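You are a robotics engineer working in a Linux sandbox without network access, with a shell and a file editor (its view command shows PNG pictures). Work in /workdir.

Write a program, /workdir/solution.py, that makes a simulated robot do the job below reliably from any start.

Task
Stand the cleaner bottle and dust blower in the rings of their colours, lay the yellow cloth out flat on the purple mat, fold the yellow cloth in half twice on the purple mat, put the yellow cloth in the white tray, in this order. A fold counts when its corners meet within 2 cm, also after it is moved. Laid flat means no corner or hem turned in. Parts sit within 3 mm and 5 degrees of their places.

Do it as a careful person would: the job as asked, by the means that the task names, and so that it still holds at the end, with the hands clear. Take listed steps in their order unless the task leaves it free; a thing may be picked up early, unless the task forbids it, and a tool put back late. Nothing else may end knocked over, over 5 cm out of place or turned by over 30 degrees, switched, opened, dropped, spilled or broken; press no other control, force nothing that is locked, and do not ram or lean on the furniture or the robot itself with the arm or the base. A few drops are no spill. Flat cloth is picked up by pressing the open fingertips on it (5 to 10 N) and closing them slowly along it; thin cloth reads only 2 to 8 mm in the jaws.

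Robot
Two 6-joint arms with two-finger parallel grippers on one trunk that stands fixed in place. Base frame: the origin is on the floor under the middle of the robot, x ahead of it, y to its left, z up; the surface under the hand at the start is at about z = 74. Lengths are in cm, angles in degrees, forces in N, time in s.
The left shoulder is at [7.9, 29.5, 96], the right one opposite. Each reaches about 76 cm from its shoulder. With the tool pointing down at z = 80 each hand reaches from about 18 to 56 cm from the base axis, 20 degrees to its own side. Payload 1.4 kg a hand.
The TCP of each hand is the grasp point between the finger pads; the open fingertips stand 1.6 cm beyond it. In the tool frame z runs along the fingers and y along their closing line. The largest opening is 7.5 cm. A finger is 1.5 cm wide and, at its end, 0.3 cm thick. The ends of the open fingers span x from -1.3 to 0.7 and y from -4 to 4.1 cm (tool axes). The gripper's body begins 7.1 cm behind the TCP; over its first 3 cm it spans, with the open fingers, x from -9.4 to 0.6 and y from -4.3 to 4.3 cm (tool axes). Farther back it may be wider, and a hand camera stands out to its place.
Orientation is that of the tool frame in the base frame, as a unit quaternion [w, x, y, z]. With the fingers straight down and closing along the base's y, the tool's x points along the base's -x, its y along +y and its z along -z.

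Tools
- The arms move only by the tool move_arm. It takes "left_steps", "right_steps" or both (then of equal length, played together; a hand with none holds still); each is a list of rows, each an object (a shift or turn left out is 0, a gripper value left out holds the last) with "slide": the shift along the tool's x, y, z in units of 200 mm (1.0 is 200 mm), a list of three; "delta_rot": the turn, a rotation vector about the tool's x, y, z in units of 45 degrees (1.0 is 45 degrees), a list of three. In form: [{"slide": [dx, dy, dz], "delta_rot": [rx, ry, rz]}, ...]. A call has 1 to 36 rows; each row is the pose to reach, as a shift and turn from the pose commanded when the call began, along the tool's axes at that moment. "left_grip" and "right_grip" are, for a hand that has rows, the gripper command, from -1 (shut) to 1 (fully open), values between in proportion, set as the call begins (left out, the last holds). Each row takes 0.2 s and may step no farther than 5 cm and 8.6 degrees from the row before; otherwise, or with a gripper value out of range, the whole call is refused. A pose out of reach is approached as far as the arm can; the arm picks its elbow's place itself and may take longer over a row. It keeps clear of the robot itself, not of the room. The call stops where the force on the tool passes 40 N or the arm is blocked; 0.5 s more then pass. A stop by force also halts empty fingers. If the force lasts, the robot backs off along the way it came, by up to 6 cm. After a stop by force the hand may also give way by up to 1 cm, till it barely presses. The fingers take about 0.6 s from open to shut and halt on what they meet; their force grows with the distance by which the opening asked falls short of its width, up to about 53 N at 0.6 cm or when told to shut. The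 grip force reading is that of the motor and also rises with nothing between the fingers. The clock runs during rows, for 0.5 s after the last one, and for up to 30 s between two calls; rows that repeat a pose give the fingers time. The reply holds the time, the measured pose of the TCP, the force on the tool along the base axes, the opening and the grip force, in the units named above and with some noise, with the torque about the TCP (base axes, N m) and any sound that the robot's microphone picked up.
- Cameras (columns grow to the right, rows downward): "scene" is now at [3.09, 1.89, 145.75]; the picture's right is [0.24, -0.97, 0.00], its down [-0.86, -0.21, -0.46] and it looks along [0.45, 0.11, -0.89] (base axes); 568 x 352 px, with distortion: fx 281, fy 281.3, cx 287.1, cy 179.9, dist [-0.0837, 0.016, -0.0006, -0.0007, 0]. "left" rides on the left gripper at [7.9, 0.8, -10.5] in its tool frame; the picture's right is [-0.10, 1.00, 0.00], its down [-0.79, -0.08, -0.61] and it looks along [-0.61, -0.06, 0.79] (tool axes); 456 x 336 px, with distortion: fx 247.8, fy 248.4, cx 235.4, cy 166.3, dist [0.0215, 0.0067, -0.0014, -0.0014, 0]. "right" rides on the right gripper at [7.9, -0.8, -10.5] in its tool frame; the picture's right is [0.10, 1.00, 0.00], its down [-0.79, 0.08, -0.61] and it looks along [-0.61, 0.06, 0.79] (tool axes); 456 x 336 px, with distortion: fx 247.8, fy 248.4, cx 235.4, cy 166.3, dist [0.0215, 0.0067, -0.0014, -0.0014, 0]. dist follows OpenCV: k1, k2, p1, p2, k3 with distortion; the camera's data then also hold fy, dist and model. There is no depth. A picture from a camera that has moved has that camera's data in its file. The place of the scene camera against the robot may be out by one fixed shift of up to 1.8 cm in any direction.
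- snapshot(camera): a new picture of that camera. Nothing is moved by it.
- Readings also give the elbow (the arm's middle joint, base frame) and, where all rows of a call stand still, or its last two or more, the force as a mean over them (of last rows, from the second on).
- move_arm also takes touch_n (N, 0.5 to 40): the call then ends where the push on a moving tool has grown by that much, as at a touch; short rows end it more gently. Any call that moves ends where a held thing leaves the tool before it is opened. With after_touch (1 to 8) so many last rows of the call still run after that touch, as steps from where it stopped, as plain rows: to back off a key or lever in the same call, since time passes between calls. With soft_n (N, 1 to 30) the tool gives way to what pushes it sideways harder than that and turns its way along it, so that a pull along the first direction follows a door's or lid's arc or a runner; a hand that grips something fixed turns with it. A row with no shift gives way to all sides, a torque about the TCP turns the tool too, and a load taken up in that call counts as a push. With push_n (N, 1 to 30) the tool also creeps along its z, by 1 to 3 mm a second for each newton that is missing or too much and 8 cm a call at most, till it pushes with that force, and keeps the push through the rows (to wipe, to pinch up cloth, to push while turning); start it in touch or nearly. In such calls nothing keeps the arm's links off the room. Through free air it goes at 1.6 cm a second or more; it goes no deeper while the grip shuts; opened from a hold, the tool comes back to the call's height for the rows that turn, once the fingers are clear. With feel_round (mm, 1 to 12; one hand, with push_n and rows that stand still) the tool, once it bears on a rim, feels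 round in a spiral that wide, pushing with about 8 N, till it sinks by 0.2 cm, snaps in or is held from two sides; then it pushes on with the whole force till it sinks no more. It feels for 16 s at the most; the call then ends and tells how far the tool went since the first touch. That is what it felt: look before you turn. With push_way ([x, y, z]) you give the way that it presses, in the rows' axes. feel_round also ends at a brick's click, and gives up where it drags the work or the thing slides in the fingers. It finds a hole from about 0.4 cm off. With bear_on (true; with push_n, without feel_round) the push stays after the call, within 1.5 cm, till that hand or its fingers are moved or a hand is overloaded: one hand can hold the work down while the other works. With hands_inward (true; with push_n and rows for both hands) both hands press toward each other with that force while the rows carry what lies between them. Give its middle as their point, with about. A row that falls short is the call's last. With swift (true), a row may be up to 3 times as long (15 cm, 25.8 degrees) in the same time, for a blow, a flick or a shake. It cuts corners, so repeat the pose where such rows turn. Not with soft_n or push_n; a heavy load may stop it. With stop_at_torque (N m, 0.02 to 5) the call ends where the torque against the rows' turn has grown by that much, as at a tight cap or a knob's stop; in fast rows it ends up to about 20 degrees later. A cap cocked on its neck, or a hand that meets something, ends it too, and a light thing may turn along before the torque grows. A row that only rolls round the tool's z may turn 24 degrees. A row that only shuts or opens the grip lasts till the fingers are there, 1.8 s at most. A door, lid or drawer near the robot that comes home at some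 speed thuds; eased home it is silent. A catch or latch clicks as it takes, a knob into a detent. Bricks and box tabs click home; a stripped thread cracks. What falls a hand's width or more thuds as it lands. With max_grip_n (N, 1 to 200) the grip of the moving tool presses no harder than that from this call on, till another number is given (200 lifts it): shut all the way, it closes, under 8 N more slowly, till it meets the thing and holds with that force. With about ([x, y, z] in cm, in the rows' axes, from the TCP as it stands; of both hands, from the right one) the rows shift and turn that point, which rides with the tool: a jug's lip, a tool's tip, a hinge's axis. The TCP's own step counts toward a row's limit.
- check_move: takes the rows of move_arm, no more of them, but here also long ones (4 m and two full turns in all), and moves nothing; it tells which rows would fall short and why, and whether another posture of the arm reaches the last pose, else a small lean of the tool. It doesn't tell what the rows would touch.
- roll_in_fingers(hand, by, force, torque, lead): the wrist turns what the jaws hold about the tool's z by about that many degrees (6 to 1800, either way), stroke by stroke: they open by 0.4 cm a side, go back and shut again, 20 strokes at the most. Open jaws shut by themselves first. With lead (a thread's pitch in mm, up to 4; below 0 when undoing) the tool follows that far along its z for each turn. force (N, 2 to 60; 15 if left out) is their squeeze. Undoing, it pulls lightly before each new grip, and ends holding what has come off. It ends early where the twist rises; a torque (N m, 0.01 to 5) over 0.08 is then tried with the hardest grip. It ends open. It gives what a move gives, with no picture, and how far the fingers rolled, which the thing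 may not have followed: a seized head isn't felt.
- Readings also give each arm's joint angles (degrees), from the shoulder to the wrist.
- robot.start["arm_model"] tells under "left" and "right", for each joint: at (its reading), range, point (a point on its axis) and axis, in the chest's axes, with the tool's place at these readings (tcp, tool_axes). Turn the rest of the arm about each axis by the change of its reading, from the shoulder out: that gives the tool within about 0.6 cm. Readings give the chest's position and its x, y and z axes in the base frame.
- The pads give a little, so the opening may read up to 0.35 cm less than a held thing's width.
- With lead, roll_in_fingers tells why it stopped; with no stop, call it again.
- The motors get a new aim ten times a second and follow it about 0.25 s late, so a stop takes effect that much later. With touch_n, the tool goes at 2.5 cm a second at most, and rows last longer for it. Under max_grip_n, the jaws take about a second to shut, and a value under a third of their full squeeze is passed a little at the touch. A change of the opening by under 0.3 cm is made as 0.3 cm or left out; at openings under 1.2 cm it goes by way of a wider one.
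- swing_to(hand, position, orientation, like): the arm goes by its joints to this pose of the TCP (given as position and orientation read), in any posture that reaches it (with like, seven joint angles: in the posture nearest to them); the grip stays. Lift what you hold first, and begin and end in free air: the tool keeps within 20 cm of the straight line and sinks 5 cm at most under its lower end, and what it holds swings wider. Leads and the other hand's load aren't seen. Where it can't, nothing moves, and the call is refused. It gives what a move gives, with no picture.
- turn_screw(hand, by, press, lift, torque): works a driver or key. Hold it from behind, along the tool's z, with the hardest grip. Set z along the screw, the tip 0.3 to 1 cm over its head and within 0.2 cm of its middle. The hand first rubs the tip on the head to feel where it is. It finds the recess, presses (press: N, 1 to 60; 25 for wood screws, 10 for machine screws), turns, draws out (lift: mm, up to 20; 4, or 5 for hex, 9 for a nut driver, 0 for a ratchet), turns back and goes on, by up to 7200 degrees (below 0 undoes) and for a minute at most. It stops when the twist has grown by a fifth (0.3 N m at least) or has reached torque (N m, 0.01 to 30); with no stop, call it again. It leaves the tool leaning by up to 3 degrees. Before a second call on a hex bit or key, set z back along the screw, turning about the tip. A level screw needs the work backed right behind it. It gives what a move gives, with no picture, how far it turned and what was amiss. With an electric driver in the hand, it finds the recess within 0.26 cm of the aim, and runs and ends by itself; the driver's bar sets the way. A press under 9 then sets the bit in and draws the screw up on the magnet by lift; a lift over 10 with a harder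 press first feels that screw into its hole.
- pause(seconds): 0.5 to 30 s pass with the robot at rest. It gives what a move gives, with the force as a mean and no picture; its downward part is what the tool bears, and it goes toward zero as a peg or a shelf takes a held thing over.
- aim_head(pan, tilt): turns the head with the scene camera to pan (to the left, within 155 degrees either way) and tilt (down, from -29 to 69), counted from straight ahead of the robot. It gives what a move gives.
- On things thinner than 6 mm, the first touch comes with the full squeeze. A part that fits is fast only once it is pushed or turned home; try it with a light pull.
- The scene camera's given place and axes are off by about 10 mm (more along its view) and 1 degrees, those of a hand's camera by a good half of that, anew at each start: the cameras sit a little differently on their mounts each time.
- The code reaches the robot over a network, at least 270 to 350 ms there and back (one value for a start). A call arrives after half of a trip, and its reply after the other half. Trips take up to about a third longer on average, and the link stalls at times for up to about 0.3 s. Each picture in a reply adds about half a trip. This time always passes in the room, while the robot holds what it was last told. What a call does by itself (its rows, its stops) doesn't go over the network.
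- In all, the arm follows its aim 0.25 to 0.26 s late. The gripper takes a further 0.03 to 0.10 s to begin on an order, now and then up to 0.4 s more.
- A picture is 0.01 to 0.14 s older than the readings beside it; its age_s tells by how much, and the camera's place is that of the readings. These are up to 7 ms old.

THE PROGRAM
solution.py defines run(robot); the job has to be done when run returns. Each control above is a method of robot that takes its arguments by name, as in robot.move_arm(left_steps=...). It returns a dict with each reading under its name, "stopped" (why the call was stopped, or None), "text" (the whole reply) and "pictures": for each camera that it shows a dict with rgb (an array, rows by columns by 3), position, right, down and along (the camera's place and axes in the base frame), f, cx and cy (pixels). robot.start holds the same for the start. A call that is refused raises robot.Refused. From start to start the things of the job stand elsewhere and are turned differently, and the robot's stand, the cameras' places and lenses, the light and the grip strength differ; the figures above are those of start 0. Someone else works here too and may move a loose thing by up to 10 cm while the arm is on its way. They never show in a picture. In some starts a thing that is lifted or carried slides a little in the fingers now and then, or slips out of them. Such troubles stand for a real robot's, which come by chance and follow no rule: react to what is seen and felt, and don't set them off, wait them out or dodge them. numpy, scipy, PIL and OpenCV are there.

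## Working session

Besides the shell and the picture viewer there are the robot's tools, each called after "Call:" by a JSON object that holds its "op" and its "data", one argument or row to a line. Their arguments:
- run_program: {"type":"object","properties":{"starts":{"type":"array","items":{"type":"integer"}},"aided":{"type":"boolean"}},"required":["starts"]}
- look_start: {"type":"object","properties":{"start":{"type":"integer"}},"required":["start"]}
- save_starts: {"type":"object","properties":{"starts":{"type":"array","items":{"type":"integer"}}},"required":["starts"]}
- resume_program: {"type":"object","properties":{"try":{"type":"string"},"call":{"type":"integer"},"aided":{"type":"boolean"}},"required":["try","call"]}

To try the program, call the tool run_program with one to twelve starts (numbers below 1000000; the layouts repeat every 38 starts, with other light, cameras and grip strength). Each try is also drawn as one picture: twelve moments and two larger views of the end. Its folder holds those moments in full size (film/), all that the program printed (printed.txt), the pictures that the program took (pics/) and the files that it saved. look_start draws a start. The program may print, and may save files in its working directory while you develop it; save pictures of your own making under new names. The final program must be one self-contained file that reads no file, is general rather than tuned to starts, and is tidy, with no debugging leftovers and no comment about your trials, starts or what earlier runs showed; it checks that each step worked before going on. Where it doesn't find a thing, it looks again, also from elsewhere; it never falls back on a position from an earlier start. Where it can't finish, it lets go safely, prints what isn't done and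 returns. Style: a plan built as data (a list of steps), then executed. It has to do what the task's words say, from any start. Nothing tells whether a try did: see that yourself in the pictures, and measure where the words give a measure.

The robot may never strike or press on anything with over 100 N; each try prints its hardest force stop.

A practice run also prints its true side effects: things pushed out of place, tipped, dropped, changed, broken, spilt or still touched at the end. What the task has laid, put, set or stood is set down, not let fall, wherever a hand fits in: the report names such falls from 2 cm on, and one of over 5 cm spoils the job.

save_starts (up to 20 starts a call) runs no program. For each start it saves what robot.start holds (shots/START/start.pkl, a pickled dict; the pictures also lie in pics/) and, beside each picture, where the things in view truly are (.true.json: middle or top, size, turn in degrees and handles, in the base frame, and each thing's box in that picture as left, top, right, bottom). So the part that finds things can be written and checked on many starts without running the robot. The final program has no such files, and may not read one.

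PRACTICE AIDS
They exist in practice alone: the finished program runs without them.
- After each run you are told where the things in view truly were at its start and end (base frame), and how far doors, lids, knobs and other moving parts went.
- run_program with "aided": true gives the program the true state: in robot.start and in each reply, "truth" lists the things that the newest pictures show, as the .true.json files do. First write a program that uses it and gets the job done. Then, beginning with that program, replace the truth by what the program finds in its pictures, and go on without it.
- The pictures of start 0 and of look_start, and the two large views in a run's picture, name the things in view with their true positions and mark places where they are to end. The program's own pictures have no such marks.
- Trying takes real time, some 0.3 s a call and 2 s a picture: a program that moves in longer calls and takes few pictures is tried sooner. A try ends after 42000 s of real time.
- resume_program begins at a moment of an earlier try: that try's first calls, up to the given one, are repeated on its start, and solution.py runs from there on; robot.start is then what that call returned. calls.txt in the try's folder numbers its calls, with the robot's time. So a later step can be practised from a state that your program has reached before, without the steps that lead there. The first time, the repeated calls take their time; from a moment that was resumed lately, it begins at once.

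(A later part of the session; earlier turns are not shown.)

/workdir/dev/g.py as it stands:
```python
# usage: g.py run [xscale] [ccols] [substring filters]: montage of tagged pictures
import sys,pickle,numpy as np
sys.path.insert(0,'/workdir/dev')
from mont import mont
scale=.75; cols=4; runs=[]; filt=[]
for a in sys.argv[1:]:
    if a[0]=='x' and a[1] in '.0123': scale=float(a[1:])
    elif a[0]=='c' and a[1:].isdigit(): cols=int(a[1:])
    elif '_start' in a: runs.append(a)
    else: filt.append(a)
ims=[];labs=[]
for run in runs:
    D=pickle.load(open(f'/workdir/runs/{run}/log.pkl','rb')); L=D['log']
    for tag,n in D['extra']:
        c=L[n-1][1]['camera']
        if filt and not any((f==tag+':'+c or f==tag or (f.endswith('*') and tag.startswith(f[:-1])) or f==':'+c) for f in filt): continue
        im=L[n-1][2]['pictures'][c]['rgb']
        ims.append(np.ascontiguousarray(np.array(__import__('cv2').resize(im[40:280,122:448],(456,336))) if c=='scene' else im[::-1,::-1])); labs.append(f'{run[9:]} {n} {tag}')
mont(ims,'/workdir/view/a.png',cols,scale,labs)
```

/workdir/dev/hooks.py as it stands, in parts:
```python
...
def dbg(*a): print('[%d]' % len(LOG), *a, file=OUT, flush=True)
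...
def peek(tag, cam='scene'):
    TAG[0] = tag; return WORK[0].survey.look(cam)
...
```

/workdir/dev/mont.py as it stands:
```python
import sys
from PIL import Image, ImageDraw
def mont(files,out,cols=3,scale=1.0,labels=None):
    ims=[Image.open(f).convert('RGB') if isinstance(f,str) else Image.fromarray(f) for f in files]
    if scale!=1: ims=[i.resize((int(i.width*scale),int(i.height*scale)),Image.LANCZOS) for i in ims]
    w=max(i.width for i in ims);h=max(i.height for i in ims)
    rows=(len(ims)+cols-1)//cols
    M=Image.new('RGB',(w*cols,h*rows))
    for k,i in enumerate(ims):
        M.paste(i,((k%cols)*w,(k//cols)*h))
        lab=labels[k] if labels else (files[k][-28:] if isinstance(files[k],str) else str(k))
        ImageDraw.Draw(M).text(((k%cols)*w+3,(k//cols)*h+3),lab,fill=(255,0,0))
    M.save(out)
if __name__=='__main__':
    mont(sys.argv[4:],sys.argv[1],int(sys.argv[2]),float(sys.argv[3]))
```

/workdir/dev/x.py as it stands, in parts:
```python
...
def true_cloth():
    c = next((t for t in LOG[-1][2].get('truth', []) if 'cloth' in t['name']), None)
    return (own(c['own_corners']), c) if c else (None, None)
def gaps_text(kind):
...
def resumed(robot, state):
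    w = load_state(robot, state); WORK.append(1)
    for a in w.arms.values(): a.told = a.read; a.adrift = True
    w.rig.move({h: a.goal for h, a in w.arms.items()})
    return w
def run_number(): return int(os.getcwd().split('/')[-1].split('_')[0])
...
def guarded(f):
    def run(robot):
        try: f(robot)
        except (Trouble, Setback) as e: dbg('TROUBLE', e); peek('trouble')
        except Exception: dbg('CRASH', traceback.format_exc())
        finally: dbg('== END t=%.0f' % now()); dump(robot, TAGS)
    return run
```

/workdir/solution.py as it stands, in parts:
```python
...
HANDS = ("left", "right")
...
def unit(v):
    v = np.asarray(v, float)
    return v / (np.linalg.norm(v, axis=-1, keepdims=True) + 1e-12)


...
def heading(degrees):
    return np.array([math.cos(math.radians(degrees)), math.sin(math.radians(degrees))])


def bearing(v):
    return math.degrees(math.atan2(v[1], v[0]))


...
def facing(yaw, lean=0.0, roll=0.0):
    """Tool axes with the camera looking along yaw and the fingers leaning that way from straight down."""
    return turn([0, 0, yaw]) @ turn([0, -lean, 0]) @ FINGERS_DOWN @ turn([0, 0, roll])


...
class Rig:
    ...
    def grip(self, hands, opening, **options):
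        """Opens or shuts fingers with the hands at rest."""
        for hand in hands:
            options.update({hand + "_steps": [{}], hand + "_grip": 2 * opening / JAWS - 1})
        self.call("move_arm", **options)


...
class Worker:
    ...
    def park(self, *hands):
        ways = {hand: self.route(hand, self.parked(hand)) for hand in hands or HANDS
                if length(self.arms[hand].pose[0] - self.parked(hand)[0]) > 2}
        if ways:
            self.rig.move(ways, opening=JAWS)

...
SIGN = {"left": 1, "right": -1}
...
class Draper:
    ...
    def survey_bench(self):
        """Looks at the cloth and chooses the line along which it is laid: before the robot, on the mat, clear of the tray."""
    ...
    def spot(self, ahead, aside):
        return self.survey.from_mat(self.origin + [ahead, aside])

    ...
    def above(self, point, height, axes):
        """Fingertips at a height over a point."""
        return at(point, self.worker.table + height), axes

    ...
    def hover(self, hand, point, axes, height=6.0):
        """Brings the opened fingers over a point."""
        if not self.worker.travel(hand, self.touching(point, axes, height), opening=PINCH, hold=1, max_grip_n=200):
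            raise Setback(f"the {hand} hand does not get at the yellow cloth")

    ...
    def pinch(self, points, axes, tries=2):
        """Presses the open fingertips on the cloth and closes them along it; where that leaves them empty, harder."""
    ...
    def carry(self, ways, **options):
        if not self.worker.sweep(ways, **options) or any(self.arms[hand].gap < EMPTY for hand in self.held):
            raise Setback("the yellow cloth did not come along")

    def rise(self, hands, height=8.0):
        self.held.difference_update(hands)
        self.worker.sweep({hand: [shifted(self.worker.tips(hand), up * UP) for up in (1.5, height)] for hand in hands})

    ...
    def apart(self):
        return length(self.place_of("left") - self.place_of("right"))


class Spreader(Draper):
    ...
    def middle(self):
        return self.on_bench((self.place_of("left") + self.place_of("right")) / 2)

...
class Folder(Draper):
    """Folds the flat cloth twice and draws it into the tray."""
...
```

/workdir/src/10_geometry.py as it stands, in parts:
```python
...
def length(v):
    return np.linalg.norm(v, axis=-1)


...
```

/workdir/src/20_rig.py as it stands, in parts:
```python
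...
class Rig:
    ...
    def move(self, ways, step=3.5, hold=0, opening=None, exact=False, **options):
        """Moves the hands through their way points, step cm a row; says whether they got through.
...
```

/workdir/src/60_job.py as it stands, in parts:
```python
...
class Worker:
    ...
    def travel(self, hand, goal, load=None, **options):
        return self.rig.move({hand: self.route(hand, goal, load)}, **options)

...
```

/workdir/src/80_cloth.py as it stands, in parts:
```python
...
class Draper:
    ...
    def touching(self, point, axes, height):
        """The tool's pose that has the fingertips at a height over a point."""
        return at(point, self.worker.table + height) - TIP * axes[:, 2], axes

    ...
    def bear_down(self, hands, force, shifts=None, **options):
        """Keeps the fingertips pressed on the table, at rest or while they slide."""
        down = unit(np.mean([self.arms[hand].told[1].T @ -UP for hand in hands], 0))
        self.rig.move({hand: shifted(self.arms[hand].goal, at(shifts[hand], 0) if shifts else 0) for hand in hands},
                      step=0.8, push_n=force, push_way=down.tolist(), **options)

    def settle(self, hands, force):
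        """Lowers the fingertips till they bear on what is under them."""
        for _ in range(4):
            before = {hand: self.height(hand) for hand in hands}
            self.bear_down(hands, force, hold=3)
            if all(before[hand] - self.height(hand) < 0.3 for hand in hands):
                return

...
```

Call:
{"op": "resume_program", "data": {
  "try": "052_start8",
  "call": 163,
  "aided": true
}}

```text
start 8: the program ran to its end; ended at 452 s after 96 calls; force stops 0; side effects: none; picture: runs/053_start8/film.png
truly, at the start (base frame, cm): blue screen cleaner bottle middle [37.3, 6.0, 81.2], turned -162.0 degrees; red dust blower middle [41.3, 19.5, 80.4], turned -7.0 degrees; yellow cloth middle [39.0, -26.7, 75.8], its own corners [[33.2, -24.3, 74.1], [33.0, -34.9, 74.1], [47.1, -24.6, 74.1], [37.1, -18.3, 74.4]], 30% lying open; purple mat top [54.6, 8.6, 74.0], turned -90.0 degrees; white tray top [36.8, 46.9, 74.4], turned -90.0 degrees; white tray middle [40.6, 46.9, 75.8], turned -90.0 degrees
truly, at the end (base frame, cm): blue screen cleaner bottle middle [52.8, 51.9, 81.6], turned -101.0 degrees; red dust blower middle [52.9, 41.8, 80.8], turned 23.0 degrees; yellow cloth middle [50.1, 5.4, 74.5], its own corners [[34.9, 23.9, 75.0], [31.6, -9.9, 74.1], [64.9, -9.4, 74.4], [63.7, 21.1, 74.1]], 83% lying open; purple mat top [54.6, 8.6, 74.0], turned -90.0 degrees; white tray top [36.8, 46.9, 74.4], turned -90.0 degrees; white tray middle [40.6, 46.9, 75.8], turned -90.0 degrees; red-taped hard disk middle [37.6, 74.8, 79.6], turned -90.0 degrees
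```

```bash
cd /workdir && cut -c1-170 runs/053_start8/dbg.txt; python dev/g.py 053_start8 x.66 c6 'down*' 'up*' 'after*'
```

```text
[2]   <survey_bench> t=315 open 0.83 top 2.9 (36.6 24.5 0.7) (33.4 -11.1 0.1) (65.7 -9.4 0.9) (64.7 20.5 0.1) sides [35.7 32.4 29.9 28.4]
[2] [[ 33.02 -11.94]
 [ 62.57 -10.89]
 [ 70.28  19.49]
 [ 35.59  24.56]]
[8]   landed off 0.31 h 0.19 gap 1.81
[12] gather 1.0 left gap 0.0 0.0
[23]   landed off 0.08 h 0.23 gap 2.29
[27] gather 1.5 left gap 0.0 0.0
[38]   landed off 0.10 h 0.22 gap 2.68
[42] gather 2.0 left gap 0.0 0.0
[49]   <done> t=384 open 0.82 top 2.9 (36.9 24.4 1.0) (33.3 -10.7 0.1) (65.7 -9.4 0.9) (64.7 20.5 0.1) sides [35.2 32.5 29.9 28.1]
[55]   landed off 0.07 h -0.03 gap 2.07
[59] gather 1.25 right gap 0.0 0.0
[70]   landed off 0.05 h 0.11 gap 2.49
[74] gather 1.75 right gap 0.03 0.01
[85]   landed off -0.05 h 0.19 gap 3.31
[89] gather 2.5 right gap 0.0 0.0
[96]   <done> t=452 open 0.83 top 2.9 (36.1 23.7 1.0) (32.4 -10.0 0.1) (65.7 -10.0 0.4) (64.9 20.5 0.1) sides [34.  33.3 30.5 28.9]
[96] == END t=452
```

View /workdir/view/a.png

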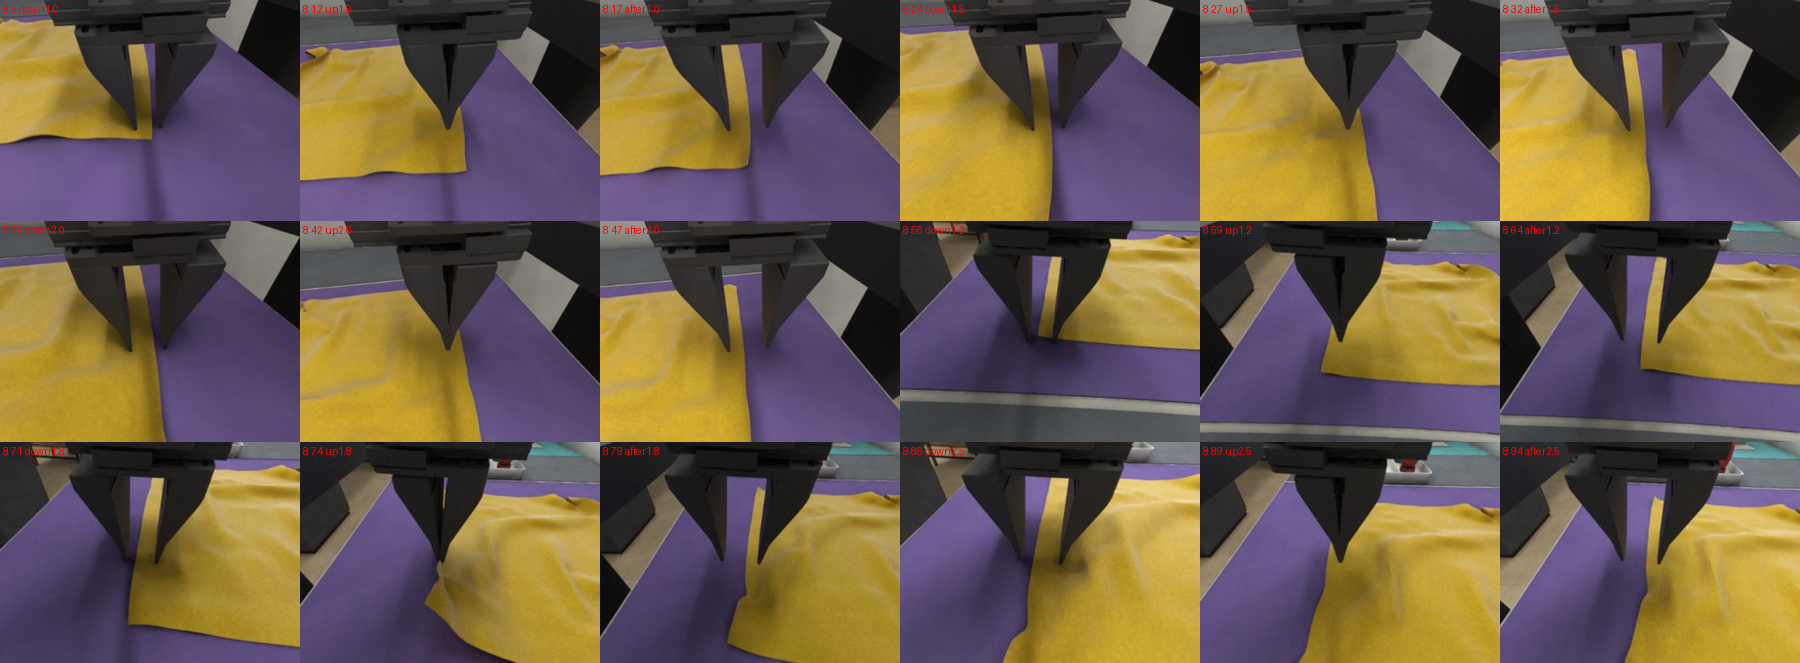

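```bash
cd /workdir && grep -n "^def " old/x_v1.py | cut -c1-110 | tr '\n' ';' | cut -c1-2500
cat > dev/y.py <<'E'
def corners_now(d, tag='c'):
    peek(tag); return true_cloth()[0]
def true_quad(d):
    C = corners_now(d)[:, :2]; m = C.mean(0)
    return C[[np.argmax((C - m) @ heading(a)) for a in (-135, -45, 45, 135)]]
def mid_fold(d, P, way=-1, inset=1.5, lean=8, lift=20.5, end=None, drag=4):
    "P: near right, far right, far left, near left"
    mids = {'right': P[:2].mean(0), 'left': P[2:].mean(0)}; left = unit(mids['left'] - mids['right'])
    points = {h: mids[h] - s * inset * left for h, s in SIGN.items()}
    axes = {h: facing(bearing(-s * left), lean) for h, s in SIGN.items()}
    for h in HANDS: d.hover(h, points[h], axes[h])
    d.pinch(points, axes, 1); span = d.apart(); x0, y0 = d.middle()
    def st(*S): return {h: [d.above(d.spot(x, y + s * (span + e) / 2), z, facing(d.survey.mat_yaw - 90 * s, lean)) for x, y, z, e in S] for h, s in SIGN.items()}
    end = end or (33 if way < 0 else 50); top = end - way * (17.7 + drag)
    d.carry(st((x0, y0, 10, 0), ((x0 + top) / 2, 0, lift, 0.2), (top - 2 * way, 0, lift, 0.2)), step=2, hold=2)
    dbg('hanging', corners_now(d, 'hang').round(1).tolist())
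    d.carry(st((top, 0, 17, 0.2), (top + way * 13, 0, 5, 0.2), (end - way, 0, 2, 0.2), (end, 0, 1.5, 0)), step=1.6, hold=1)
    corners_now(d, 'laid'); dbg('laid', gaps_text(1))
    d.rig.grip(HANDS, 3); d.rise(HANDS); d.worker.park(); corners_now(d, 'fold1'); dbg('== FOLD1', gaps_text(1))
E
cat > dev/b.sh <<'E'
#!/bin/bash
cd /workdir; cat src/*.py dev/hooks.py dev/x.py dev/y.py dev/$1.py > solution.py; python -m py_compile solution.py && echo built
E
cat > dev/e32.py <<'E'
def go(robot):
    w = resumed(robot, '052_start0/stood'); d = Folder(w); d.survey_bench()
    mid_fold(d, true_quad(d), way=(-1, 1)[run_number() % 2])
run = guarded(go)
E
dev/b.sh e32
```

```text
3:def resumed(robot, state):;11:def run_number(): return int(os.getcwd().split('/')[-1].split('_')[0]);12:def report(d, tag):;14:def close_corner(d, h, tip, inward):;16:def slide(d, spots, shift, force=5, opening=2.0, lean=None, step=1.0):;25:def corner_c(d, h, c, n, inward, depth, inset, opening, lean=5):;37:def approach(d, h, p, axes, opening, back=13):;40:def lean_for(d, h, p, yaw, prefer):;43:def hem_middle(d, h, a, b, height=.2):;56:def pinch_both(d, pts, axes, force):;68:def fold(d, hems, leans, inset, opening, sense, rot, end, force=6, tilt=25, height=.2, drag=24, lag=0, twis;83:def smooth_release(d, way, far=6, force=5):;89:def corner_gaps(robot):;91:def single(d, h, p, axes, opening, way, end, hang=20, drag=26, tilt=30, start=None):;100:def watch_from(d, p, yaw, dist=30, lean=25, h='right'):;104:def closeup(d, tag, h='left'):;107:def corners_now(d):;109:def probe(d, h, p, axes, opening, force, reopen=True, tag=''):;120:def rel(d, h, C, n):;124:def edge(d, h, e, n, yaw, opening, out, force, lean=10, tilt=0, lift=5, restore=True, tag='edge'):;135:def gaps_text(robot):;137:def fold2_mid(d, opening=4.2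, out=.7, force=6, lean=30, tilt=8, lay=1, roll=20):;158:def grab(d, h, c, n, side, opening, out, inset, axes, force=6):;169:def drape(d, axes, hem, fwd, line, span, L, reach, tilt=0, lateral=0):;181:def free(d, shifts, opening, height=.8, force=None):;190:def drape1(d, opening=4, out=.5, inset=1.5, reach=3.2):;197:def drape2(d, opening=4, out=.6, inset=1.5, lean=33):;205:def flip(d, axes, span, reach, roll=0, tilt=0, opening=3, z=1.1, apex=.42, sweep=6):;219:def flip1(d, opening=4, out=.5, inset=1.6, reach=3.0, roll=30):;227:def flip2(d, opening=4, out=.6, inset=1.2, lean=33):;236:def postures(d, points, yaws, height, leans, rolls=(0,), line=(1, 0)):;247:def both_pressing(d, force=6):;249:def pinch_two(d, pts, axes, force=6, give=0):;262:def pair_go(d, stations, **k):;265:def pair_now(d):;267:def land(d, m, line, span, reach, axes0, axes1, z=1.1, opening=3, sweep=6, spread=0, apex=12.5):;274:def fold_a(d, lift=14, opening=4, out=.5, inset=1.6, reach=3.0):;284:def fold_b(d, twist=45, lift=10, opening=4, out=.5, reach=2.2, give=0, spread=1.5, z=1.4, sweep=5, back=0);299:def heights_text(d): return str([round(float(d.height(h)), 2) for h in HANDS]);300:def pressing_for(d, hands, force): return {'push_n': force, 'push_way': unit(np.mean([d.arms[h].told[1].T ;301:def settle(d, hands, force):;306:def rise(d, hands, z=7): d.worker.sweep({h: [shifted(d.worker.t
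built
```

Call:
{"op": "resume_program", "data": {
  "try": "052_start0",
  "call": 148,
  "aided": true
}}

```text
start 0: the program ran to its end; ended at 355 s after 11 calls; force stops 0; side effects: clean cloth is still touched; picture: runs/054_start0/film.png
truly, at the start (base frame, cm): blue screen cleaner bottle middle [42.9, 16.1, 81.2], turned -69.0 degrees; red dust blower middle [60.9, 7.5, 80.4], turned 2.0 degrees; yellow cloth middle [43.9, -23.8, 75.8], its own corners [[37.6, -19.3, 74.1], [36.0, -30.8, 74.1], [51.3, -24.1, 74.1], [43.5, -15.6, 74.5]], 25% lying open; purple mat top [54.6, 8.6, 74.0], turned -90.0 degrees; white tray top [36.8, 46.9, 74.4], turned -90.0 degrees; white tray middle [40.6, 46.9, 75.8], turned -90.0 degrees
truly, at the end (base frame, cm): blue screen cleaner bottle middle [53.2, 52.0, 81.6], turned -23.0 degrees; red dust blower middle [53.1, 42.0, 80.8], turned 40.0 degrees; yellow cloth middle [47.7, 3.8, 74.4], its own corners [[32.4, 22.0, 74.4], [64.0, 21.1, 75.1], [63.1, -14.4, 74.5], [31.8, -12.6, 75.4]], 91% lying open; purple mat top [54.6, 8.6, 74.0], turned -90.0 degrees; white tray top [36.8, 46.9, 74.4], turned -90.0 degrees; white tray middle [40.6, 46.9, 75.8], turned -90.0 degrees
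```

Call:
{"op": "resume_program", "data": {
  "try": "052_start0",
  "call": 148,
  "aided": true
}}

```text
start 0: the program ran to its end; ended at 355 s after 11 calls; force stops 0; side effects: clean cloth is still touched; picture: runs/055_start0/film.png
truly, at the start (base frame, cm): blue screen cleaner bottle middle [42.9, 16.1, 81.2], turned -69.0 degrees; red dust blower middle [60.9, 7.5, 80.4], turned 2.0 degrees; yellow cloth middle [43.9, -23.8, 75.8], its own corners [[37.6, -19.3, 74.1], [36.0, -30.8, 74.1], [51.3, -24.1, 74.1], [43.5, -15.6, 74.5]], 25% lying open; purple mat top [54.6, 8.6, 74.0], turned -90.0 degrees; white tray top [36.8, 46.9, 74.4], turned -90.0 degrees; white tray middle [40.6, 46.9, 75.8], turned -90.0 degrees
truly, at the end (base frame, cm): blue screen cleaner bottle middle [53.2, 52.0, 81.6], turned -23.0 degrees; yellow cloth middle [47.6, 3.8, 74.4], its own corners [[32.4, 22.0, 74.4], [63.9, 21.1, 75.1], [63.1, -14.4, 74.6], [31.6, -12.6, 75.4]], 91% lying open; purple mat top [54.6, 8.6, 74.0], turned -90.0 degrees; white tray top [36.8, 46.9, 74.4], turned -90.0 degrees; white tray middle [40.6, 46.9, 75.8], turned -90.0 degrees
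```

```bash
cd /workdir; cut -c1-170 runs/05[45]_start0/dbg.txt; python dev/g.py 054_start0 055_start0 x1 c4 c hang laid fold1 trouble
```

```text
[2]   <survey_bench> t=330 open 0.97 top 1.5 (30.4 21.5 0.3) (65.0 20.3 1.1) (63.2 -15.0 0.5) (28.7 -11.8 1.4) sides [34.6 35.4 34.7 33.3]
[3]   <c> t=330 open 0.97 top 1.5 (30.4 21.5 0.3) (65.0 20.3 1.1) (63.2 -15.0 0.5) (28.7 -11.8 1.4) sides [34.6 35.4 34.7 33.3]
[11]    pinched left [47.3 15.7] yaw -93 lean 8 gap 0.26 right [ 46.2 -15.7] yaw 87 lean 8 gap 0.25
[11] CRASH Traceback (most recent call last):
  File "solution.py", line 1976, in run
    try: f(robot)
         ~^^^^^^^
  File "solution.py", line 2002, in go
    mid_fold(d, true_quad(d), way=(-1, 1)[run_number() % 2])
    ~~~~~~~~^^^^^^^^^^^^^^^^^^^^^^^^^^^^^^^^^^^^^^^^^^^^^^^^
  File "solution.py", line 1992, in mid_fold
    d.pinch(points, axes, 1); span = d.apart(); x0, y0 = d.middle()
                                                         ^^^^^^^^
AttributeError: 'Folder' object has no attribute 'middle'

[11] == END t=354
[2]   <survey_bench> t=330 open 0.97 top 1.5 (30.4 21.5 0.3) (65.0 20.3 1.1) (63.2 -15.0 0.5) (28.7 -11.8 1.4) sides [34.6 35.4 34.7 33.3]
[3]   <c> t=330 open 0.97 top 1.5 (30.4 21.5 0.3) (65.0 20.3 1.1) (63.2 -15.0 0.5) (28.7 -11.8 1.4) sides [34.6 35.4 34.7 33.3]
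[11]    pinched left [47.3 15.7] yaw -93 lean 8 gap 0.26 right [ 46.2 -15.7] yaw 87 lean 8 gap 0.25
[11] CRASH Traceback (most recent call last):
  File "solution.py", line 1976, in run
    try: f(robot)
         ~^^^^^^^
  File "solution.py", line 2002, in go
    mid_fold(d, true_quad(d), way=(-1, 1)[run_number() % 2])
    ~~~~~~~~^^^^^^^^^^^^^^^^^^^^^^^^^^^^^^^^^^^^^^^^^^^^^^^^
  File "solution.py", line 1992, in mid_fold
    d.pinch(points, axes, 1); span = d.apart(); x0, y0 = d.middle()
                                                         ^^^^^^^^
AttributeError: 'Folder' object has no attribute 'middle'

[11] == END t=354
```

View /workdir/view/a.png

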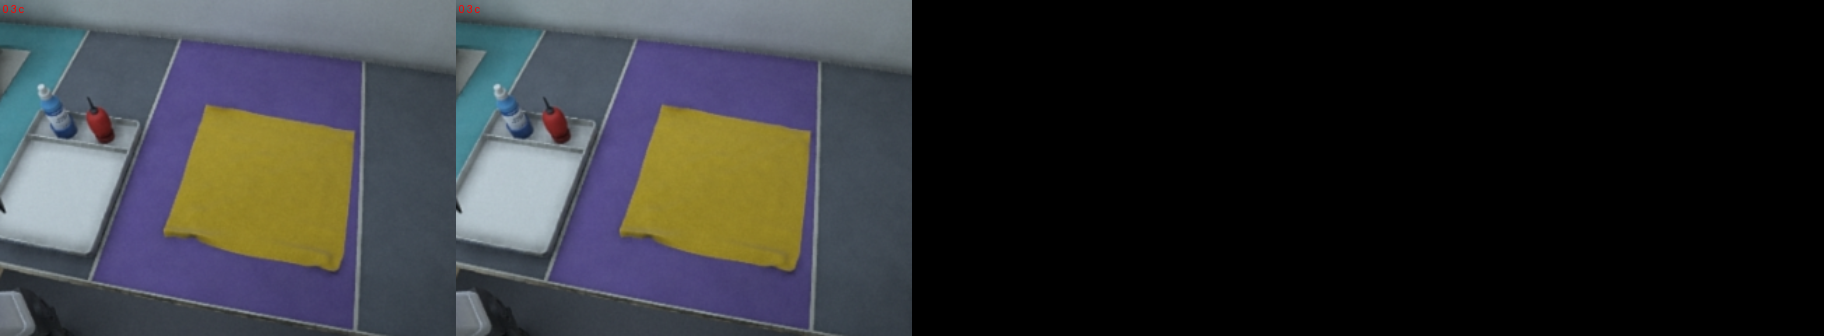

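```bash
cd /workdir && sed -n '68,88p;137,157p' old/x_v1.py | cut -c1-260; for r in 026 027 028 029 030 031 032 033 034; do echo "## $r: $(tail -n 12 runs/${r}_*/solution.py | grep -E 'fold|drape|flip|single' | head -3 | tr -s ' ' | tr '\n' ' ' | cut -c1-220)"; grep -E "sides|max" runs/${r}_*/dbg.txt | grep -v "share" | tail -n 3 | cut -c1-150; done
```

```text
def fold(d, hems, leans, inset, opening, sense, rot, end, force=6, tilt=25, height=.2, drag=24, lag=0, twist=0):
    "sense: +1 lays away from the robot, -1 toward it"
    w = d.worker; axes = {}; pts = {}
    for h, (a, b) in hems.items():
        n = left_of(unit(b - a)); p = (a + b) / 2 + inset[h] * n; axes[h] = facing(bearing(n) + twist * SIGN[h], leans[h])
        approach(d, h, p, axes[h], opening, 14); pts[h] = hem_middle(d, h, a, b, height) + inset[h] * n
        dbg('slack', h, d.arms[h].slack(d.touching(p, axes[h], 0)))
    pinch_both(d, pts, axes, force); peek('held', 'left'); peek('held', 'right')
    pr = Pair(d); way = heading(bearing(pr.line) + rot - 90 * sense); t = tilt * sense
    start = end - drag * way
    pr.go([(pr.mid, 10, 0, 0, 0), ((pr.mid + start) / 2, 20, rot / 4, 0, 0), (start, 20, rot, 0, 0)], hold=3); peek('hang')
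    pr.go([(start + way, 16, rot, t * .5, 0), (start + 14 * way, 4, rot, t, 0), (end - way, 1.8, rot, t, 0), (end, 1.0, rot, t, -.4)], step=2); peek('laid')
    w.rig.grip(HANDS, 2.2); d.held.clear()
    w.sweep({h: [shifted(w.tips(h), v) for v in (at(1.5 * way, .7), at(3 * way, 9))] for h in HANDS})
    return way
def smooth_release(d, way, far=6, force=5):
    w = d.worker; line = unit(w.tips('left')[0][:2] - w.tips('right')[0][:2])
    w.sweep({h: [(at(w.tips(h)[0], w.table + .3), w.tips(h)[1])] for h in HANDS}, step=.6, exact=True)
    w.rig.move({h: d.arms[h].goal for h in HANDS}, hold=3, **d.pressing('left', force))
    w.rig.move({h: shifted(d.arms[h].goal, at(far * way + .5 * SIGN[h] * line, 0)) for h in HANDS}, step=.8, hold=1, opening=max(d.held.values()), **d.pressing('left', force)); d.held.clear()
    w.sweep({h: [shifted(w.tips(h), z * UP) for z in (1.5, 9)] for h in HANDS})
def fold2_mid(d, opening=4.2, out=.7, force=6, lean=30, tilt=8, lay=1, roll=20):
    w = d.worker; sheet = report(d, 'before'); P = sheet.points[sheet.four(w.survey.mat_yaw)]; C = own(corners_now(d))[:, :2]
    u = unit(P[2] + P[3] - P[0] - P[1]); n = -left_of(u)
    def snap(m, nn):
        near = (np.abs((sheet.points - m) @ u) < 1.5) & (np.abs((sheet.points - m) @ nn) < 4); return m + nn * np.median((sheet.points[near] - m) @ nn)
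    E = {'right': (snap((P[0] + P[3]) / 2, n), n), 'left': (snap(C.mean(0), -n), -n)}; dbg('edges', E, P)
    axes = {h: facing(bearing(-SIGN[h] * u), lean) for h in HANDS}; pts = {h: e + (opening / 2 - out) * nn for h, (e, nn) in E.items()}
    w.travel('right', d.touching(pts['right'], axes['right'], 4), opening=opening, hold=1); d.pinch('right', pts['right'], axes['right']); peek('held', 'right')
    w.sweep({'right': [(w.tips('right')[0] + at(1.5 * n, 0), turn(at(-u * tilt, 0)) @ axes['right'])]})
    w.travel('left', d.touching(pts['left'], axes['left'], 4), opening=opening, hold=1); peek('hover', 'left')
    s = d.sheet('left'); e = E['left'][0]; near = s.sure & (np.abs((s.points - e) @ u) < 1.5) & (np.abs((s.points - e) @ n) < 4)
    if near.sum() > 2: sh = np.median((s.points[near] - e) @ n); dbg('edge shift', sh); pts['left'] = pts['left'] + sh * n
    d.pinch('left', pts['left'], axes['left']); peek('held', 'left')
    span = length(E['left'][0] - E['right'][0]) - 2 * (opening - out) + 1.5; dbg('apart', d.apart(), 'span', span)
    mid = (w.tips('left')[0] + w.tips('right')[0])[:2] / 2; line = unit((w.tips('left')[0] - w.tips('right')[0])[:2]); way = left_of(line) * lay
    def go(st, **k): d.carry({h: [(at(mid + s * way + SIGN[h] * line * (span + ds) / 2, w.table + z), turn(at(left_of(way) * r, 0)) @ turn(at(left_of(line) * SIGN[h] * 12, 0)) @ axes[h]) for s, z, ds, r in st] for h in HANDS}, **k)
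    go([(0, 5, 0, 0), (-2, 14, 0, 0), (-9, 20, 0, 0)], hold=3); peek('hang'); peek('hang', 'left'); peek('hang', 'right'); dbg([a.force for a in d.arms.values()])
    go([(-8, 16, 0, 0), (5, 4, 0, 0), (12, 2.2, 0, 0), (13, 1.4, 0, 0)], step=2); peek('laid', 'left'); peek('laid', 'right'); peek('laid'); dbg('GAPS', gaps_text(d.rig.robot))
    w.rig.grip(HANDS, 2.5); d.held.clear()
    w.sweep({h: [shifted(w.tips(h), v) for v in (at(1.5 * way, 1), at(2 * way, 9))] for h in HANDS}); peek('freed', 'left'); peek('freed', 'right')
    report(d, 'fold2'); dbg('GAPS', gaps_text(d.rig.robot)); closeup(d, 'packet')
## 026: 
## 027:  report(d, 'fold2'); dbg('GAPS', gaps_text(d.rig.robot)); closeup(d, 'packet')  fold2_mid(d) 
[34]   <fold2> t=464 open 0.28 top 3.0 (48.9 4.5 0.1) (49.3 7.5 0.1) (48.1 -1.0 0.3) (49.2 0.6 0.1) sides [3.  8.6 2.  3.9]
[34] GAPS max 8.6  (-0.0 1.6 0.1) (0.4 4.6 0.1) (-0.8 -3.9 0.3) (0.4 -2.3 0.1)
[35]   <closeup> t=464 open 0.28 top 3.0 (48.9 4.5 0.1) (49.3 7.5 0.1) (48.1 -1.0 0.3) (49.2 0.6 0.1) sides [3.  8.6 2.  3.9]
## 028:  fwd, line = drape1(d)  report(d, 'fold1'); dbg('GAPS', corner_gaps(robot))  fwd, line = drape2(d) 
[87]   <fold2> t=482 open 0.31 top 2.9 (27.7 8.4 1.2) (26.9 8.0 0.1) (32.4 10.6 0.3) (42.2 6.4 0.1) sides [ 1.4  6.1 10.6 14.7]
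[87] GAPS max 15.4  (-4.6 0.0 1.2) (-5.4 -0.4 0.1) (0.1 2.3 0.3) (9.9 -1.9 0.1)
[88]   <closeup> t=482 open 0.31 top 2.9 (27.7 8.4 1.2) (26.9 8.0 0.1) (32.4 10.6 0.3) (42.2 6.4 0.1) sides [ 1.4  6.1 10.6 14.7]
## 029:  flip1(d); report(d, 'fold1'); dbg('GAPS', corner_gaps(robot))  flip2(d); report(d, 'fold2'); dbg('GAPS', gaps_text(robot)) 
[2]   <before> t=354 open 0.99 top 0.7 (24.7 22.1 0.1) (60.1 21.5 0.2) (60.1 -13.7 0.4) (24.4 -13.5 0.6) sides [35.4 35.2 35.7 35.6]
[11]   <c> t=368 open 0.99 top 2.1 (25.4 22.4 0.1) (57.6 21.1 0.7) (60.1 -13.7 0.4) (24.4 -13.2 0.6) sides [32.2 34.9 35.7 35.6]
[20]   <trouble> t=383 open 0.99 top 2.2 (25.6 22.5 0.1) (57.7 21.1 0.7) (60.1 -13.7 0.4) (24.5 -13.2 0.6) sides [32.2 34.9 35.6 35.7]
## 030:  flip1(d); report(d, 'fold1'); dbg('GAPS', corner_gaps(robot))  flip2(d); report(d, 'fold2'); dbg('GAPS', gaps_text(robot)) 
[24]   <flip> t=445 open 0.49 top 2.2 (45.4 21.7 0.8) (45.3 21.5 1.9) (47.3 -13.4 0.5) (49.5 -12.0 0.1) sides [ 1.1 35.   2.6 34. ]
[26]   <apex> t=450 open 0.26 top 17.8 (54.2 3.3 16.1) (54.1 3.2 17.2) (47.3 -13.5 0.5) (49.5 -12.0 0.1) sides [ 1.1 24.6  2.7 22.7]
[29]   <trouble> t=456 open 0.25 top 4.9 (64.1 -14.3 2.7) (63.6 -14.0 3.4) (47.5 -13.8 0.1) (49.6 -12.2 0.1) sides [ 0.9 16.4  2.6 14.9]
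## 031:  flip1(d, roll=0); report(d, 'fold1'); dbg('GAPS', corner_gaps(robot))  flip2(d); report(d, 'fold2'); dbg('GAPS', gaps_text(robot)) 
[27]   <open> t=388 open 0.50 top 3.0 (55.5 20.6 3.0) (58.5 21.5 0.2) (58.6 -14.0 0.3) (56.6 -12.9 2.4) sides [ 4.2 35.5  3.1 33.5]
[32]   <fold1> t=398 open 0.50 top 1.5 (58.5 21.0 0.7) (58.5 21.5 0.1) (58.6 -14.0 0.2) (57.6 -13.6 0.7) sides [ 0.8 35.5  1.2 34.6]
[33]   <closeup> t=398 open 0.50 top 1.5 (58.5 21.0 0.7) (58.5 21.5 0.1) (58.6 -14.0 0.2) (57.6 -13.6 0.7) sides [ 0.8 35.5  1.2 34.6]
## 032:  flip1(d, roll=0); report(d, 'fold1'); dbg('GAPS', corner_gaps(robot))  flip2(d); report(d, 'fold2'); dbg('GAPS', gaps_text(robot)) 
[37] GAPS max 3.5  (0.4 1.7 1.4) (-0.1 -1.7 2.0) (-1.3 -0.9 0.1) (1.1 0.8 0.1)
[38]   <closeup> t=470 open 0.25 top 2.9 (48.5 -11.7 1.4) (48.0 -15.1 2.0) (46.8 -14.3 0.1) (49.2 -12.6 0.1) sides [3.5 2.4 2.9 1.7]
[40]   <trouble> t=475 open 0.25 top 2.9 (48.5 -11.7 1.4) (48.0 -15.1 2.0) (46.8 -14.3 0.1) (49.2 -12.6 0.1) sides [3.5 2.4 2.9 1.7]
## 033:  fold_a(d); report(d, 'fold1'); dbg('GAPS', corner_gaps(robot), 'CALL', len(LOG))  fold_b(d); report(d, 'fold2'); dbg('GAPS', gaps_text(robot)) 
[79]   <fold2> t=454 open 0.29 top 3.3 (51.5 -16.8 0.2) (52.6 -10.5 0.7) (51.7 -11.2 0.1) (51.6 -11.4 0.2) sides [6.4 1.3 0.2 5.4]
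[79] GAPS max 6.4  (-0.3 -4.3 0.2) (0.7 2.0 0.7) (-0.2 1.3 0.1) (-0.3 1.1 0.2)
[80]   <closeup> t=454 open 0.29 top 3.3 (51.5 -16.8 0.2) (52.6 -10.5 0.7) (51.7 -11.2 0.1) (51.6 -11.4 0.2) sides [6.4 1.3 0.2 5.4]
## 034:  report(d, 'fold1'); dbg('GAPS', corner_gaps(robot), 'CALL', len(LOG))  fold_mu(d, from_open=(.5, .33)[v]); report(d, 'fold2'); dbg('GAPS', gaps_text(robot)) 
[49]   <fold2> t=458 open 0.25 top 2.7 (51.1 -9.2 1.4) (42.4 0.3 0.6) (51.8 -9.7 0.2) (51.8 -9.0 0.9) sides [13.  13.7  1.   0.9]
[49] GAPS max 13.7  (1.8 -2.4 1.4) (-6.9 7.2 0.6) (2.5 -2.8 0.2) (2.5 -2.1 0.9)
[50]   <closeup> t=458 open 0.25 top 2.7 (51.1 -9.2 1.4) (42.4 0.3 0.6) (51.8 -9.7 0.2) (51.8 -9.0 0.9) sides [13.  13.7  1.   0.9]
```

```bash
cd /workdir && for r in 022 023 024 025 026; do echo "## $r"; grep -E "<(before|hang|laid|fold1|fold2|flat)" runs/${r}_*/dbg.txt | cut -c1-170; done; sed -i 's/x0, y0 = d.middle()/x0, y0 = d.on_bench((d.place_of("left") + d.place_of("right")) \/ 2)/' dev/y.py; dev/b.sh e32
```

```text
## 022
[2]   <before> t=353 open 0.97 top 1.4 (28.1 21.8 0.1) (63.2 19.8 0.2) (62.0 -15.5 0.4) (28.8 -13.5 0.5) sides [35.1 35.3 33.2 35.3]
## 023
[2]   <before> t=353 open 0.97 top 1.4 (28.1 21.8 0.1) (63.2 19.8 0.2) (62.0 -15.5 0.4) (28.8 -13.5 0.5) sides [35.1 35.3 33.2 35.3]
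[22]   <hang> t=399 open 0.10 top 21.5 (54.9 21.3 4.3) (57.1 19.3 4.0) (55.4 -16.1 5.5) (53.6 -13.9 2.9) sides [ 3.  35.5  3.9 35.2]
[25]   <laid> t=404 open 0.51 top 2.5 (47.6 22.2 0.5) (47.9 20.8 0.6) (46.5 -14.9 0.2) (49.1 -12.9 0.1) sides [ 1.4 35.7  3.3 35.1]
[29]   <fold1> t=413 open 0.51 top 2.1 (47.6 22.2 0.5) (47.9 20.8 0.6) (46.6 -14.8 0.3) (49.1 -12.9 0.1) sides [ 1.4 35.6  3.1 35.1]
[40]   <hang> t=440 open 0.24 top 21.9 (40.3 16.1 0.4) (47.1 -3.1 5.7) (51.0 -6.7 3.4) (49.0 -12.9 0.1) sides [21.   5.9  7.3 30.3]
[47]   <fold2> t=454 open 0.24 top 5.3 (40.2 17.2 0.2) (44.6 6.4 0.5) (49.1 3.0 1.3) (39.3 -10.5 0.1) sides [11.6  5.8 16.7 27.7]
## 024
## 025
[7]   <flat> t=353 open 0.99 top 0.7 (24.7 22.1 0.1) (60.1 21.5 0.2) (60.1 -13.7 0.4) (24.4 -13.5 0.6) sides [35.4 35.2 35.7 35.6]
[23]   <hang> t=386 open 0.12 top 21.0 (38.6 27.1 5.3) (42.1 27.8 3.9) (66.9 2.6 4.2) (64.3 2.6 3.5) sides [ 3.9 35.4  2.7 35.6]
## 026
built
```

Call:
{"op": "resume_program", "data": {
  "try": "052_start0",
  "call": 148,
  "aided": true
}}

```text
start 0: the program ran to its end; ended at 374 s after 19 calls; force stops 0; side effects: none; picture: runs/056_start0/film.png
truly, at the start (base frame, cm): blue screen cleaner bottle middle [42.9, 16.1, 81.2], turned -69.0 degrees; red dust blower middle [60.9, 7.5, 80.4], turned 2.0 degrees; yellow cloth middle [43.9, -23.8, 75.8], its own corners [[37.6, -19.3, 74.1], [36.0, -30.8, 74.1], [51.3, -24.1, 74.1], [43.5, -15.6, 74.5]], 25% lying open; purple mat top [54.6, 8.6, 74.0], turned -90.0 degrees; white tray top [36.8, 46.9, 74.4], turned -90.0 degrees; white tray middle [40.6, 46.9, 75.8], turned -90.0 degrees
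truly, at the end (base frame, cm): blue screen cleaner bottle middle [53.2, 52.0, 81.6], turned -23.0 degrees; red dust blower middle [53.1, 42.0, 80.8], turned 40.0 degrees; yellow cloth middle [41.7, 3.9, 74.3], its own corners [[49.2, 21.7, 74.6], [49.5, 21.7, 75.7], [50.3, -13.5, 75.2], [50.0, -12.7, 74.1]], 49% lying open; purple mat top [54.6, 8.6, 74.0], turned -90.0 degrees; white tray top [36.8, 46.9, 74.4], turned -90.0 degrees; white tray middle [40.6, 46.9, 75.8], turned -90.0 degrees; red-taped hard disk middle [37.6, 74.8, 79.6], turned -90.0 degrees
```

Call:
{"op": "resume_program", "data": {
  "try": "052_start0",
  "call": 148,
  "aided": true
}}

```text
start 0: the program ran to its end; ended at 374 s after 19 calls; force stops 0; side effects: none; picture: runs/057_start0/film.png
truly, at the start (base frame, cm): blue screen cleaner bottle middle [42.9, 16.1, 81.2], turned -69.0 degrees; red dust blower middle [60.9, 7.5, 80.4], turned 2.0 degrees; yellow cloth middle [43.9, -23.8, 75.8], its own corners [[37.6, -19.3, 74.1], [36.0, -30.8, 74.1], [51.3, -24.1, 74.1], [43.5, -15.6, 74.5]], 25% lying open; purple mat top [54.6, 8.6, 74.0], turned -90.0 degrees; white tray top [36.8, 46.9, 74.4], turned -90.0 degrees; white tray middle [40.6, 46.9, 75.8], turned -90.0 degrees
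truly, at the end (base frame, cm): blue screen cleaner bottle middle [53.2, 52.0, 81.6], turned -23.0 degrees; red dust blower middle [53.1, 42.0, 80.8], turned 40.0 degrees; yellow cloth middle [43.4, 3.7, 74.3], its own corners [[35.0, 21.2, 74.5], [35.0, 21.3, 74.1], [36.2, -14.4, 74.6], [35.8, -12.8, 76.0]], 51% lying open; purple mat top [54.6, 8.6, 74.0], turned -90.0 degrees; white tray top [36.8, 46.9, 74.4], turned -90.0 degrees; white tray middle [40.6, 46.9, 75.8], turned -90.0 degrees; red-taped hard disk middle [37.6, 74.8, 79.6], turned -90.0 degrees
```

```bash
cd /workdir; cut -c1-170 runs/05[67]_start0/dbg.txt | grep -v "survey_b\|<c>"; python dev/g.py 056_start0 057_start0 x.8 c3 hang laid fold1 trouble
```

```text
[11]    pinched left [47.3 15.7] yaw -93 lean 8 gap 0.26 right [ 46.2 -15.7] yaw 87 lean 8 gap 0.25
[13]   <hang> t=359 open 0.10 top 21.8 (56.8 20.7 4.7) (58.9 20.5 4.9) (57.3 -14.3 4.4) (54.9 -13.1 4.5) sides [ 2.1 34.8  2.6 33.9]
[13] hanging [[56.8, 20.7, 4.7], [58.9, 20.5, 4.9], [57.3, -14.3, 4.4], [54.9, -13.1, 4.5]]
[15]   <laid> t=365 open 0.47 top 3.0 (48.3 21.4 0.7) (48.5 21.4 1.8) (48.9 -13.8 1.2) (48.6 -13.0 0.1) sides [ 1.1 35.2  1.4 34.4]
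[15] laid max 1.39  L 1.12 (0.2 -0.0 1.1) R 1.39 (0.3 -0.8 1.1)
[19]   <fold1> t=373 open 0.49 top 1.9 (48.3 21.4 0.6) (48.6 21.4 1.7) (48.9 -13.8 1.2) (48.6 -13.0 0.1) sides [ 1.1 35.2  1.4 34.4]
[19] == FOLD1 max 1.39  L 1.14 (0.3 -0.0 1.1) R 1.39 (0.3 -0.8 1.1)
[19] == END t=373
[11]    pinched left [47.3 15.7] yaw -93 lean 8 gap 0.26 right [ 46.2 -15.7] yaw 87 lean 8 gap 0.25
[13]   <hang> t=359 open 0.08 top 22.0 (24.8 21.2 4.4) (27.0 21.0 4.4) (25.6 -13.9 4.4) (23.3 -12.6 4.8) sides [ 2.2 35.   2.7 33.8]
[13] hanging [[24.8, 21.2, 4.4], [27.0, 21.0, 4.4], [25.6, -13.9, 4.4], [23.3, -12.6, 4.8]]
[15]   <laid> t=365 open 0.48 top 3.3 (34.2 21.1 0.5) (34.1 21.2 0.1) (34.8 -14.5 0.6) (34.4 -13.1 2.0) sides [ 0.4 35.6  2.  34.1]
[15] laid max 2.02  L 0.42 (0.1 -0.1 0.4) R 2.02 (-0.4 1.4 1.4)
[19]   <fold1> t=373 open 0.51 top 2.0 (34.1 21.1 0.5) (34.1 21.2 0.1) (34.8 -14.6 0.6) (34.4 -13.0 2.0) sides [ 0.4 35.7  2.2 34. ]
[19] == FOLD1 max 2.16  L 0.41 (-0.0 -0.1 0.4) R 2.16 (-0.4 1.6 1.4)
[19] == END t=373
```

View /workdir/view/a.png

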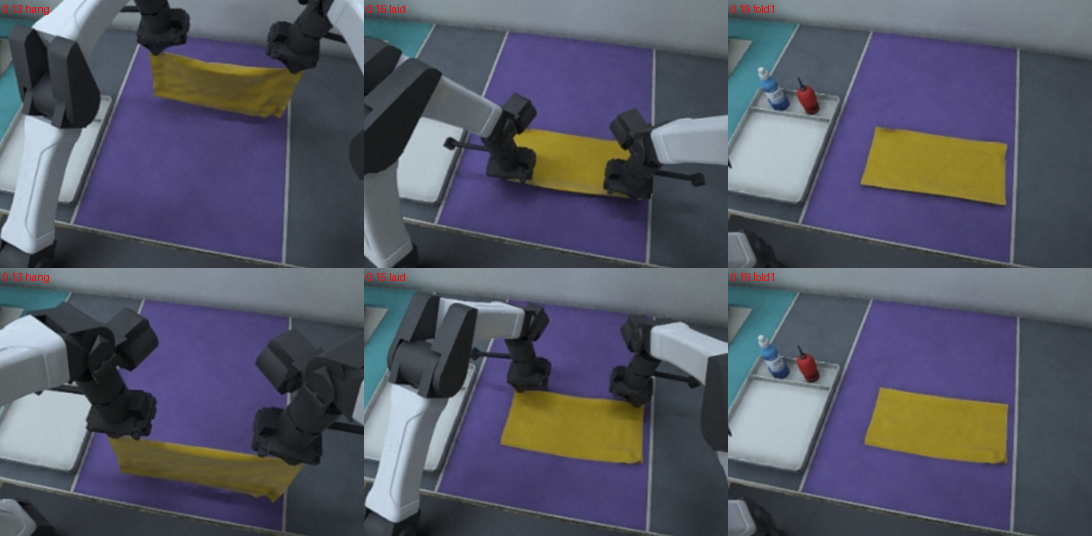

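```bash
cd /workdir && cat > dev/e33.py <<'E'
def go(robot):
    w = resumed(robot, '052_start0/stood'); d = Folder(w); d.survey_bench(); P = true_quad(d)
    h = 'right'; inward = unit(P[2] - P[0])
    def state(tag):
        C = corners_now(d); k = length(C[:, :2] - P[0]).argmin(); dbg('>>', tag, C[k].round(2), 'sides', length(C[k] - C[[k - 1, (k + 1) % 4]]).round(2)); return C[k, :2]
    def look(tag):
        w.travel(h, d.touching(P[0] + 2 * inward, facing(bearing(inward) + 60, 35), 3), opening=7.5); peek(tag, h)
    def press(tag, depth, opening, force, secs, reopen=None, slide=None):
        c = state('before ' + tag); axes = facing(bearing(inward) + 90, 5); p = c + depth * inward
        w.travel(h, d.touching(p, axes, 4), opening=opening, hold=1)
        d.rig.move({h: d.touching(p, axes, .7)}, step=.8, exact=True); d.settle([h], force)
        if reopen: d.bear_down([h], force, hold=6, opening=reopen)
        if slide: d.bear_down([h], force, {h: -slide * inward}, hold=1)
        for _ in range(max(1, secs // 6)): d.bear_down([h], force, hold=min(secs * 5, 30))
        d.rise([h], 5); look(tag)
    look('start')
    press('tip1s', 0.7, 0, 6, 1); press('tip24s', 0.7, 0, 10, 24); press('flanks', 1.9, 2.5, 10, 12); press('spread', 2.0, 0, 10, 6, reopen=4); state('end')
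run = guarded(go)
E
dev/b.sh e33
```

```text
built
```

Call:
{"op": "resume_program", "data": {
  "try": "052_start0",
  "call": 148,
  "aided": true
}}

```text
start 0: the program ran to its end; ended at 441 s after 47 calls; force stops 0; side effects: none; picture: runs/058_start0/film.png
truly, at the start (base frame, cm): blue screen cleaner bottle middle [42.9, 16.1, 81.2], turned -69.0 degrees; red dust blower middle [60.9, 7.5, 80.4], turned 2.0 degrees; yellow cloth middle [43.9, -23.8, 75.8], its own corners [[37.6, -19.3, 74.1], [36.0, -30.8, 74.1], [51.3, -24.1, 74.1], [43.5, -15.6, 74.5]], 25% lying open; purple mat top [54.6, 8.6, 74.0], turned -90.0 degrees; white tray top [36.8, 46.9, 74.4], turned -90.0 degrees; white tray middle [40.6, 46.9, 75.8], turned -90.0 degrees
truly, at the end (base frame, cm): blue screen cleaner bottle middle [53.2, 52.0, 81.6], turned -23.0 degrees; red dust blower middle [53.1, 42.0, 80.8], turned 40.0 degrees; yellow cloth middle [47.9, 3.8, 74.2], its own corners [[31.3, 21.6, 74.3], [65.9, 20.9, 75.1], [64.6, -14.5, 74.5], [29.7, -12.5, 75.1]], 98% lying open; purple mat top [54.6, 8.6, 74.0], turned -90.0 degrees; white tray top [36.8, 46.9, 74.4], turned -90.0 degrees; white tray middle [40.6, 46.9, 75.8], turned -90.0 degrees; red-taped hard disk middle [37.6, 74.8, 79.6], turned -90.0 degrees
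```

```bash
cd /workdir && grep -E ">>|CRASH|Error|STOP" runs/058_start0/dbg.txt | cut -c1-170; python dev/g.py 058_start0 x.8 c5 :right
```

```text
[6] >> before tip1s [ 28.65 -11.78   1.4 ] sides [34.72 33.34]
[15] >> before tip24s [ 28.55 -11.88   1.3 ] sides [34.81 33.44]
[27] >> before flanks [ 28.45 -11.87   1.2 ] sides [34.91 33.45]
[37] >> before spread [ 28.35 -12.17   0.9 ] sides [34.98 33.74]
[47] >> end [ 28.34 -12.57   1.1 ] sides [34.96 34.15]
```

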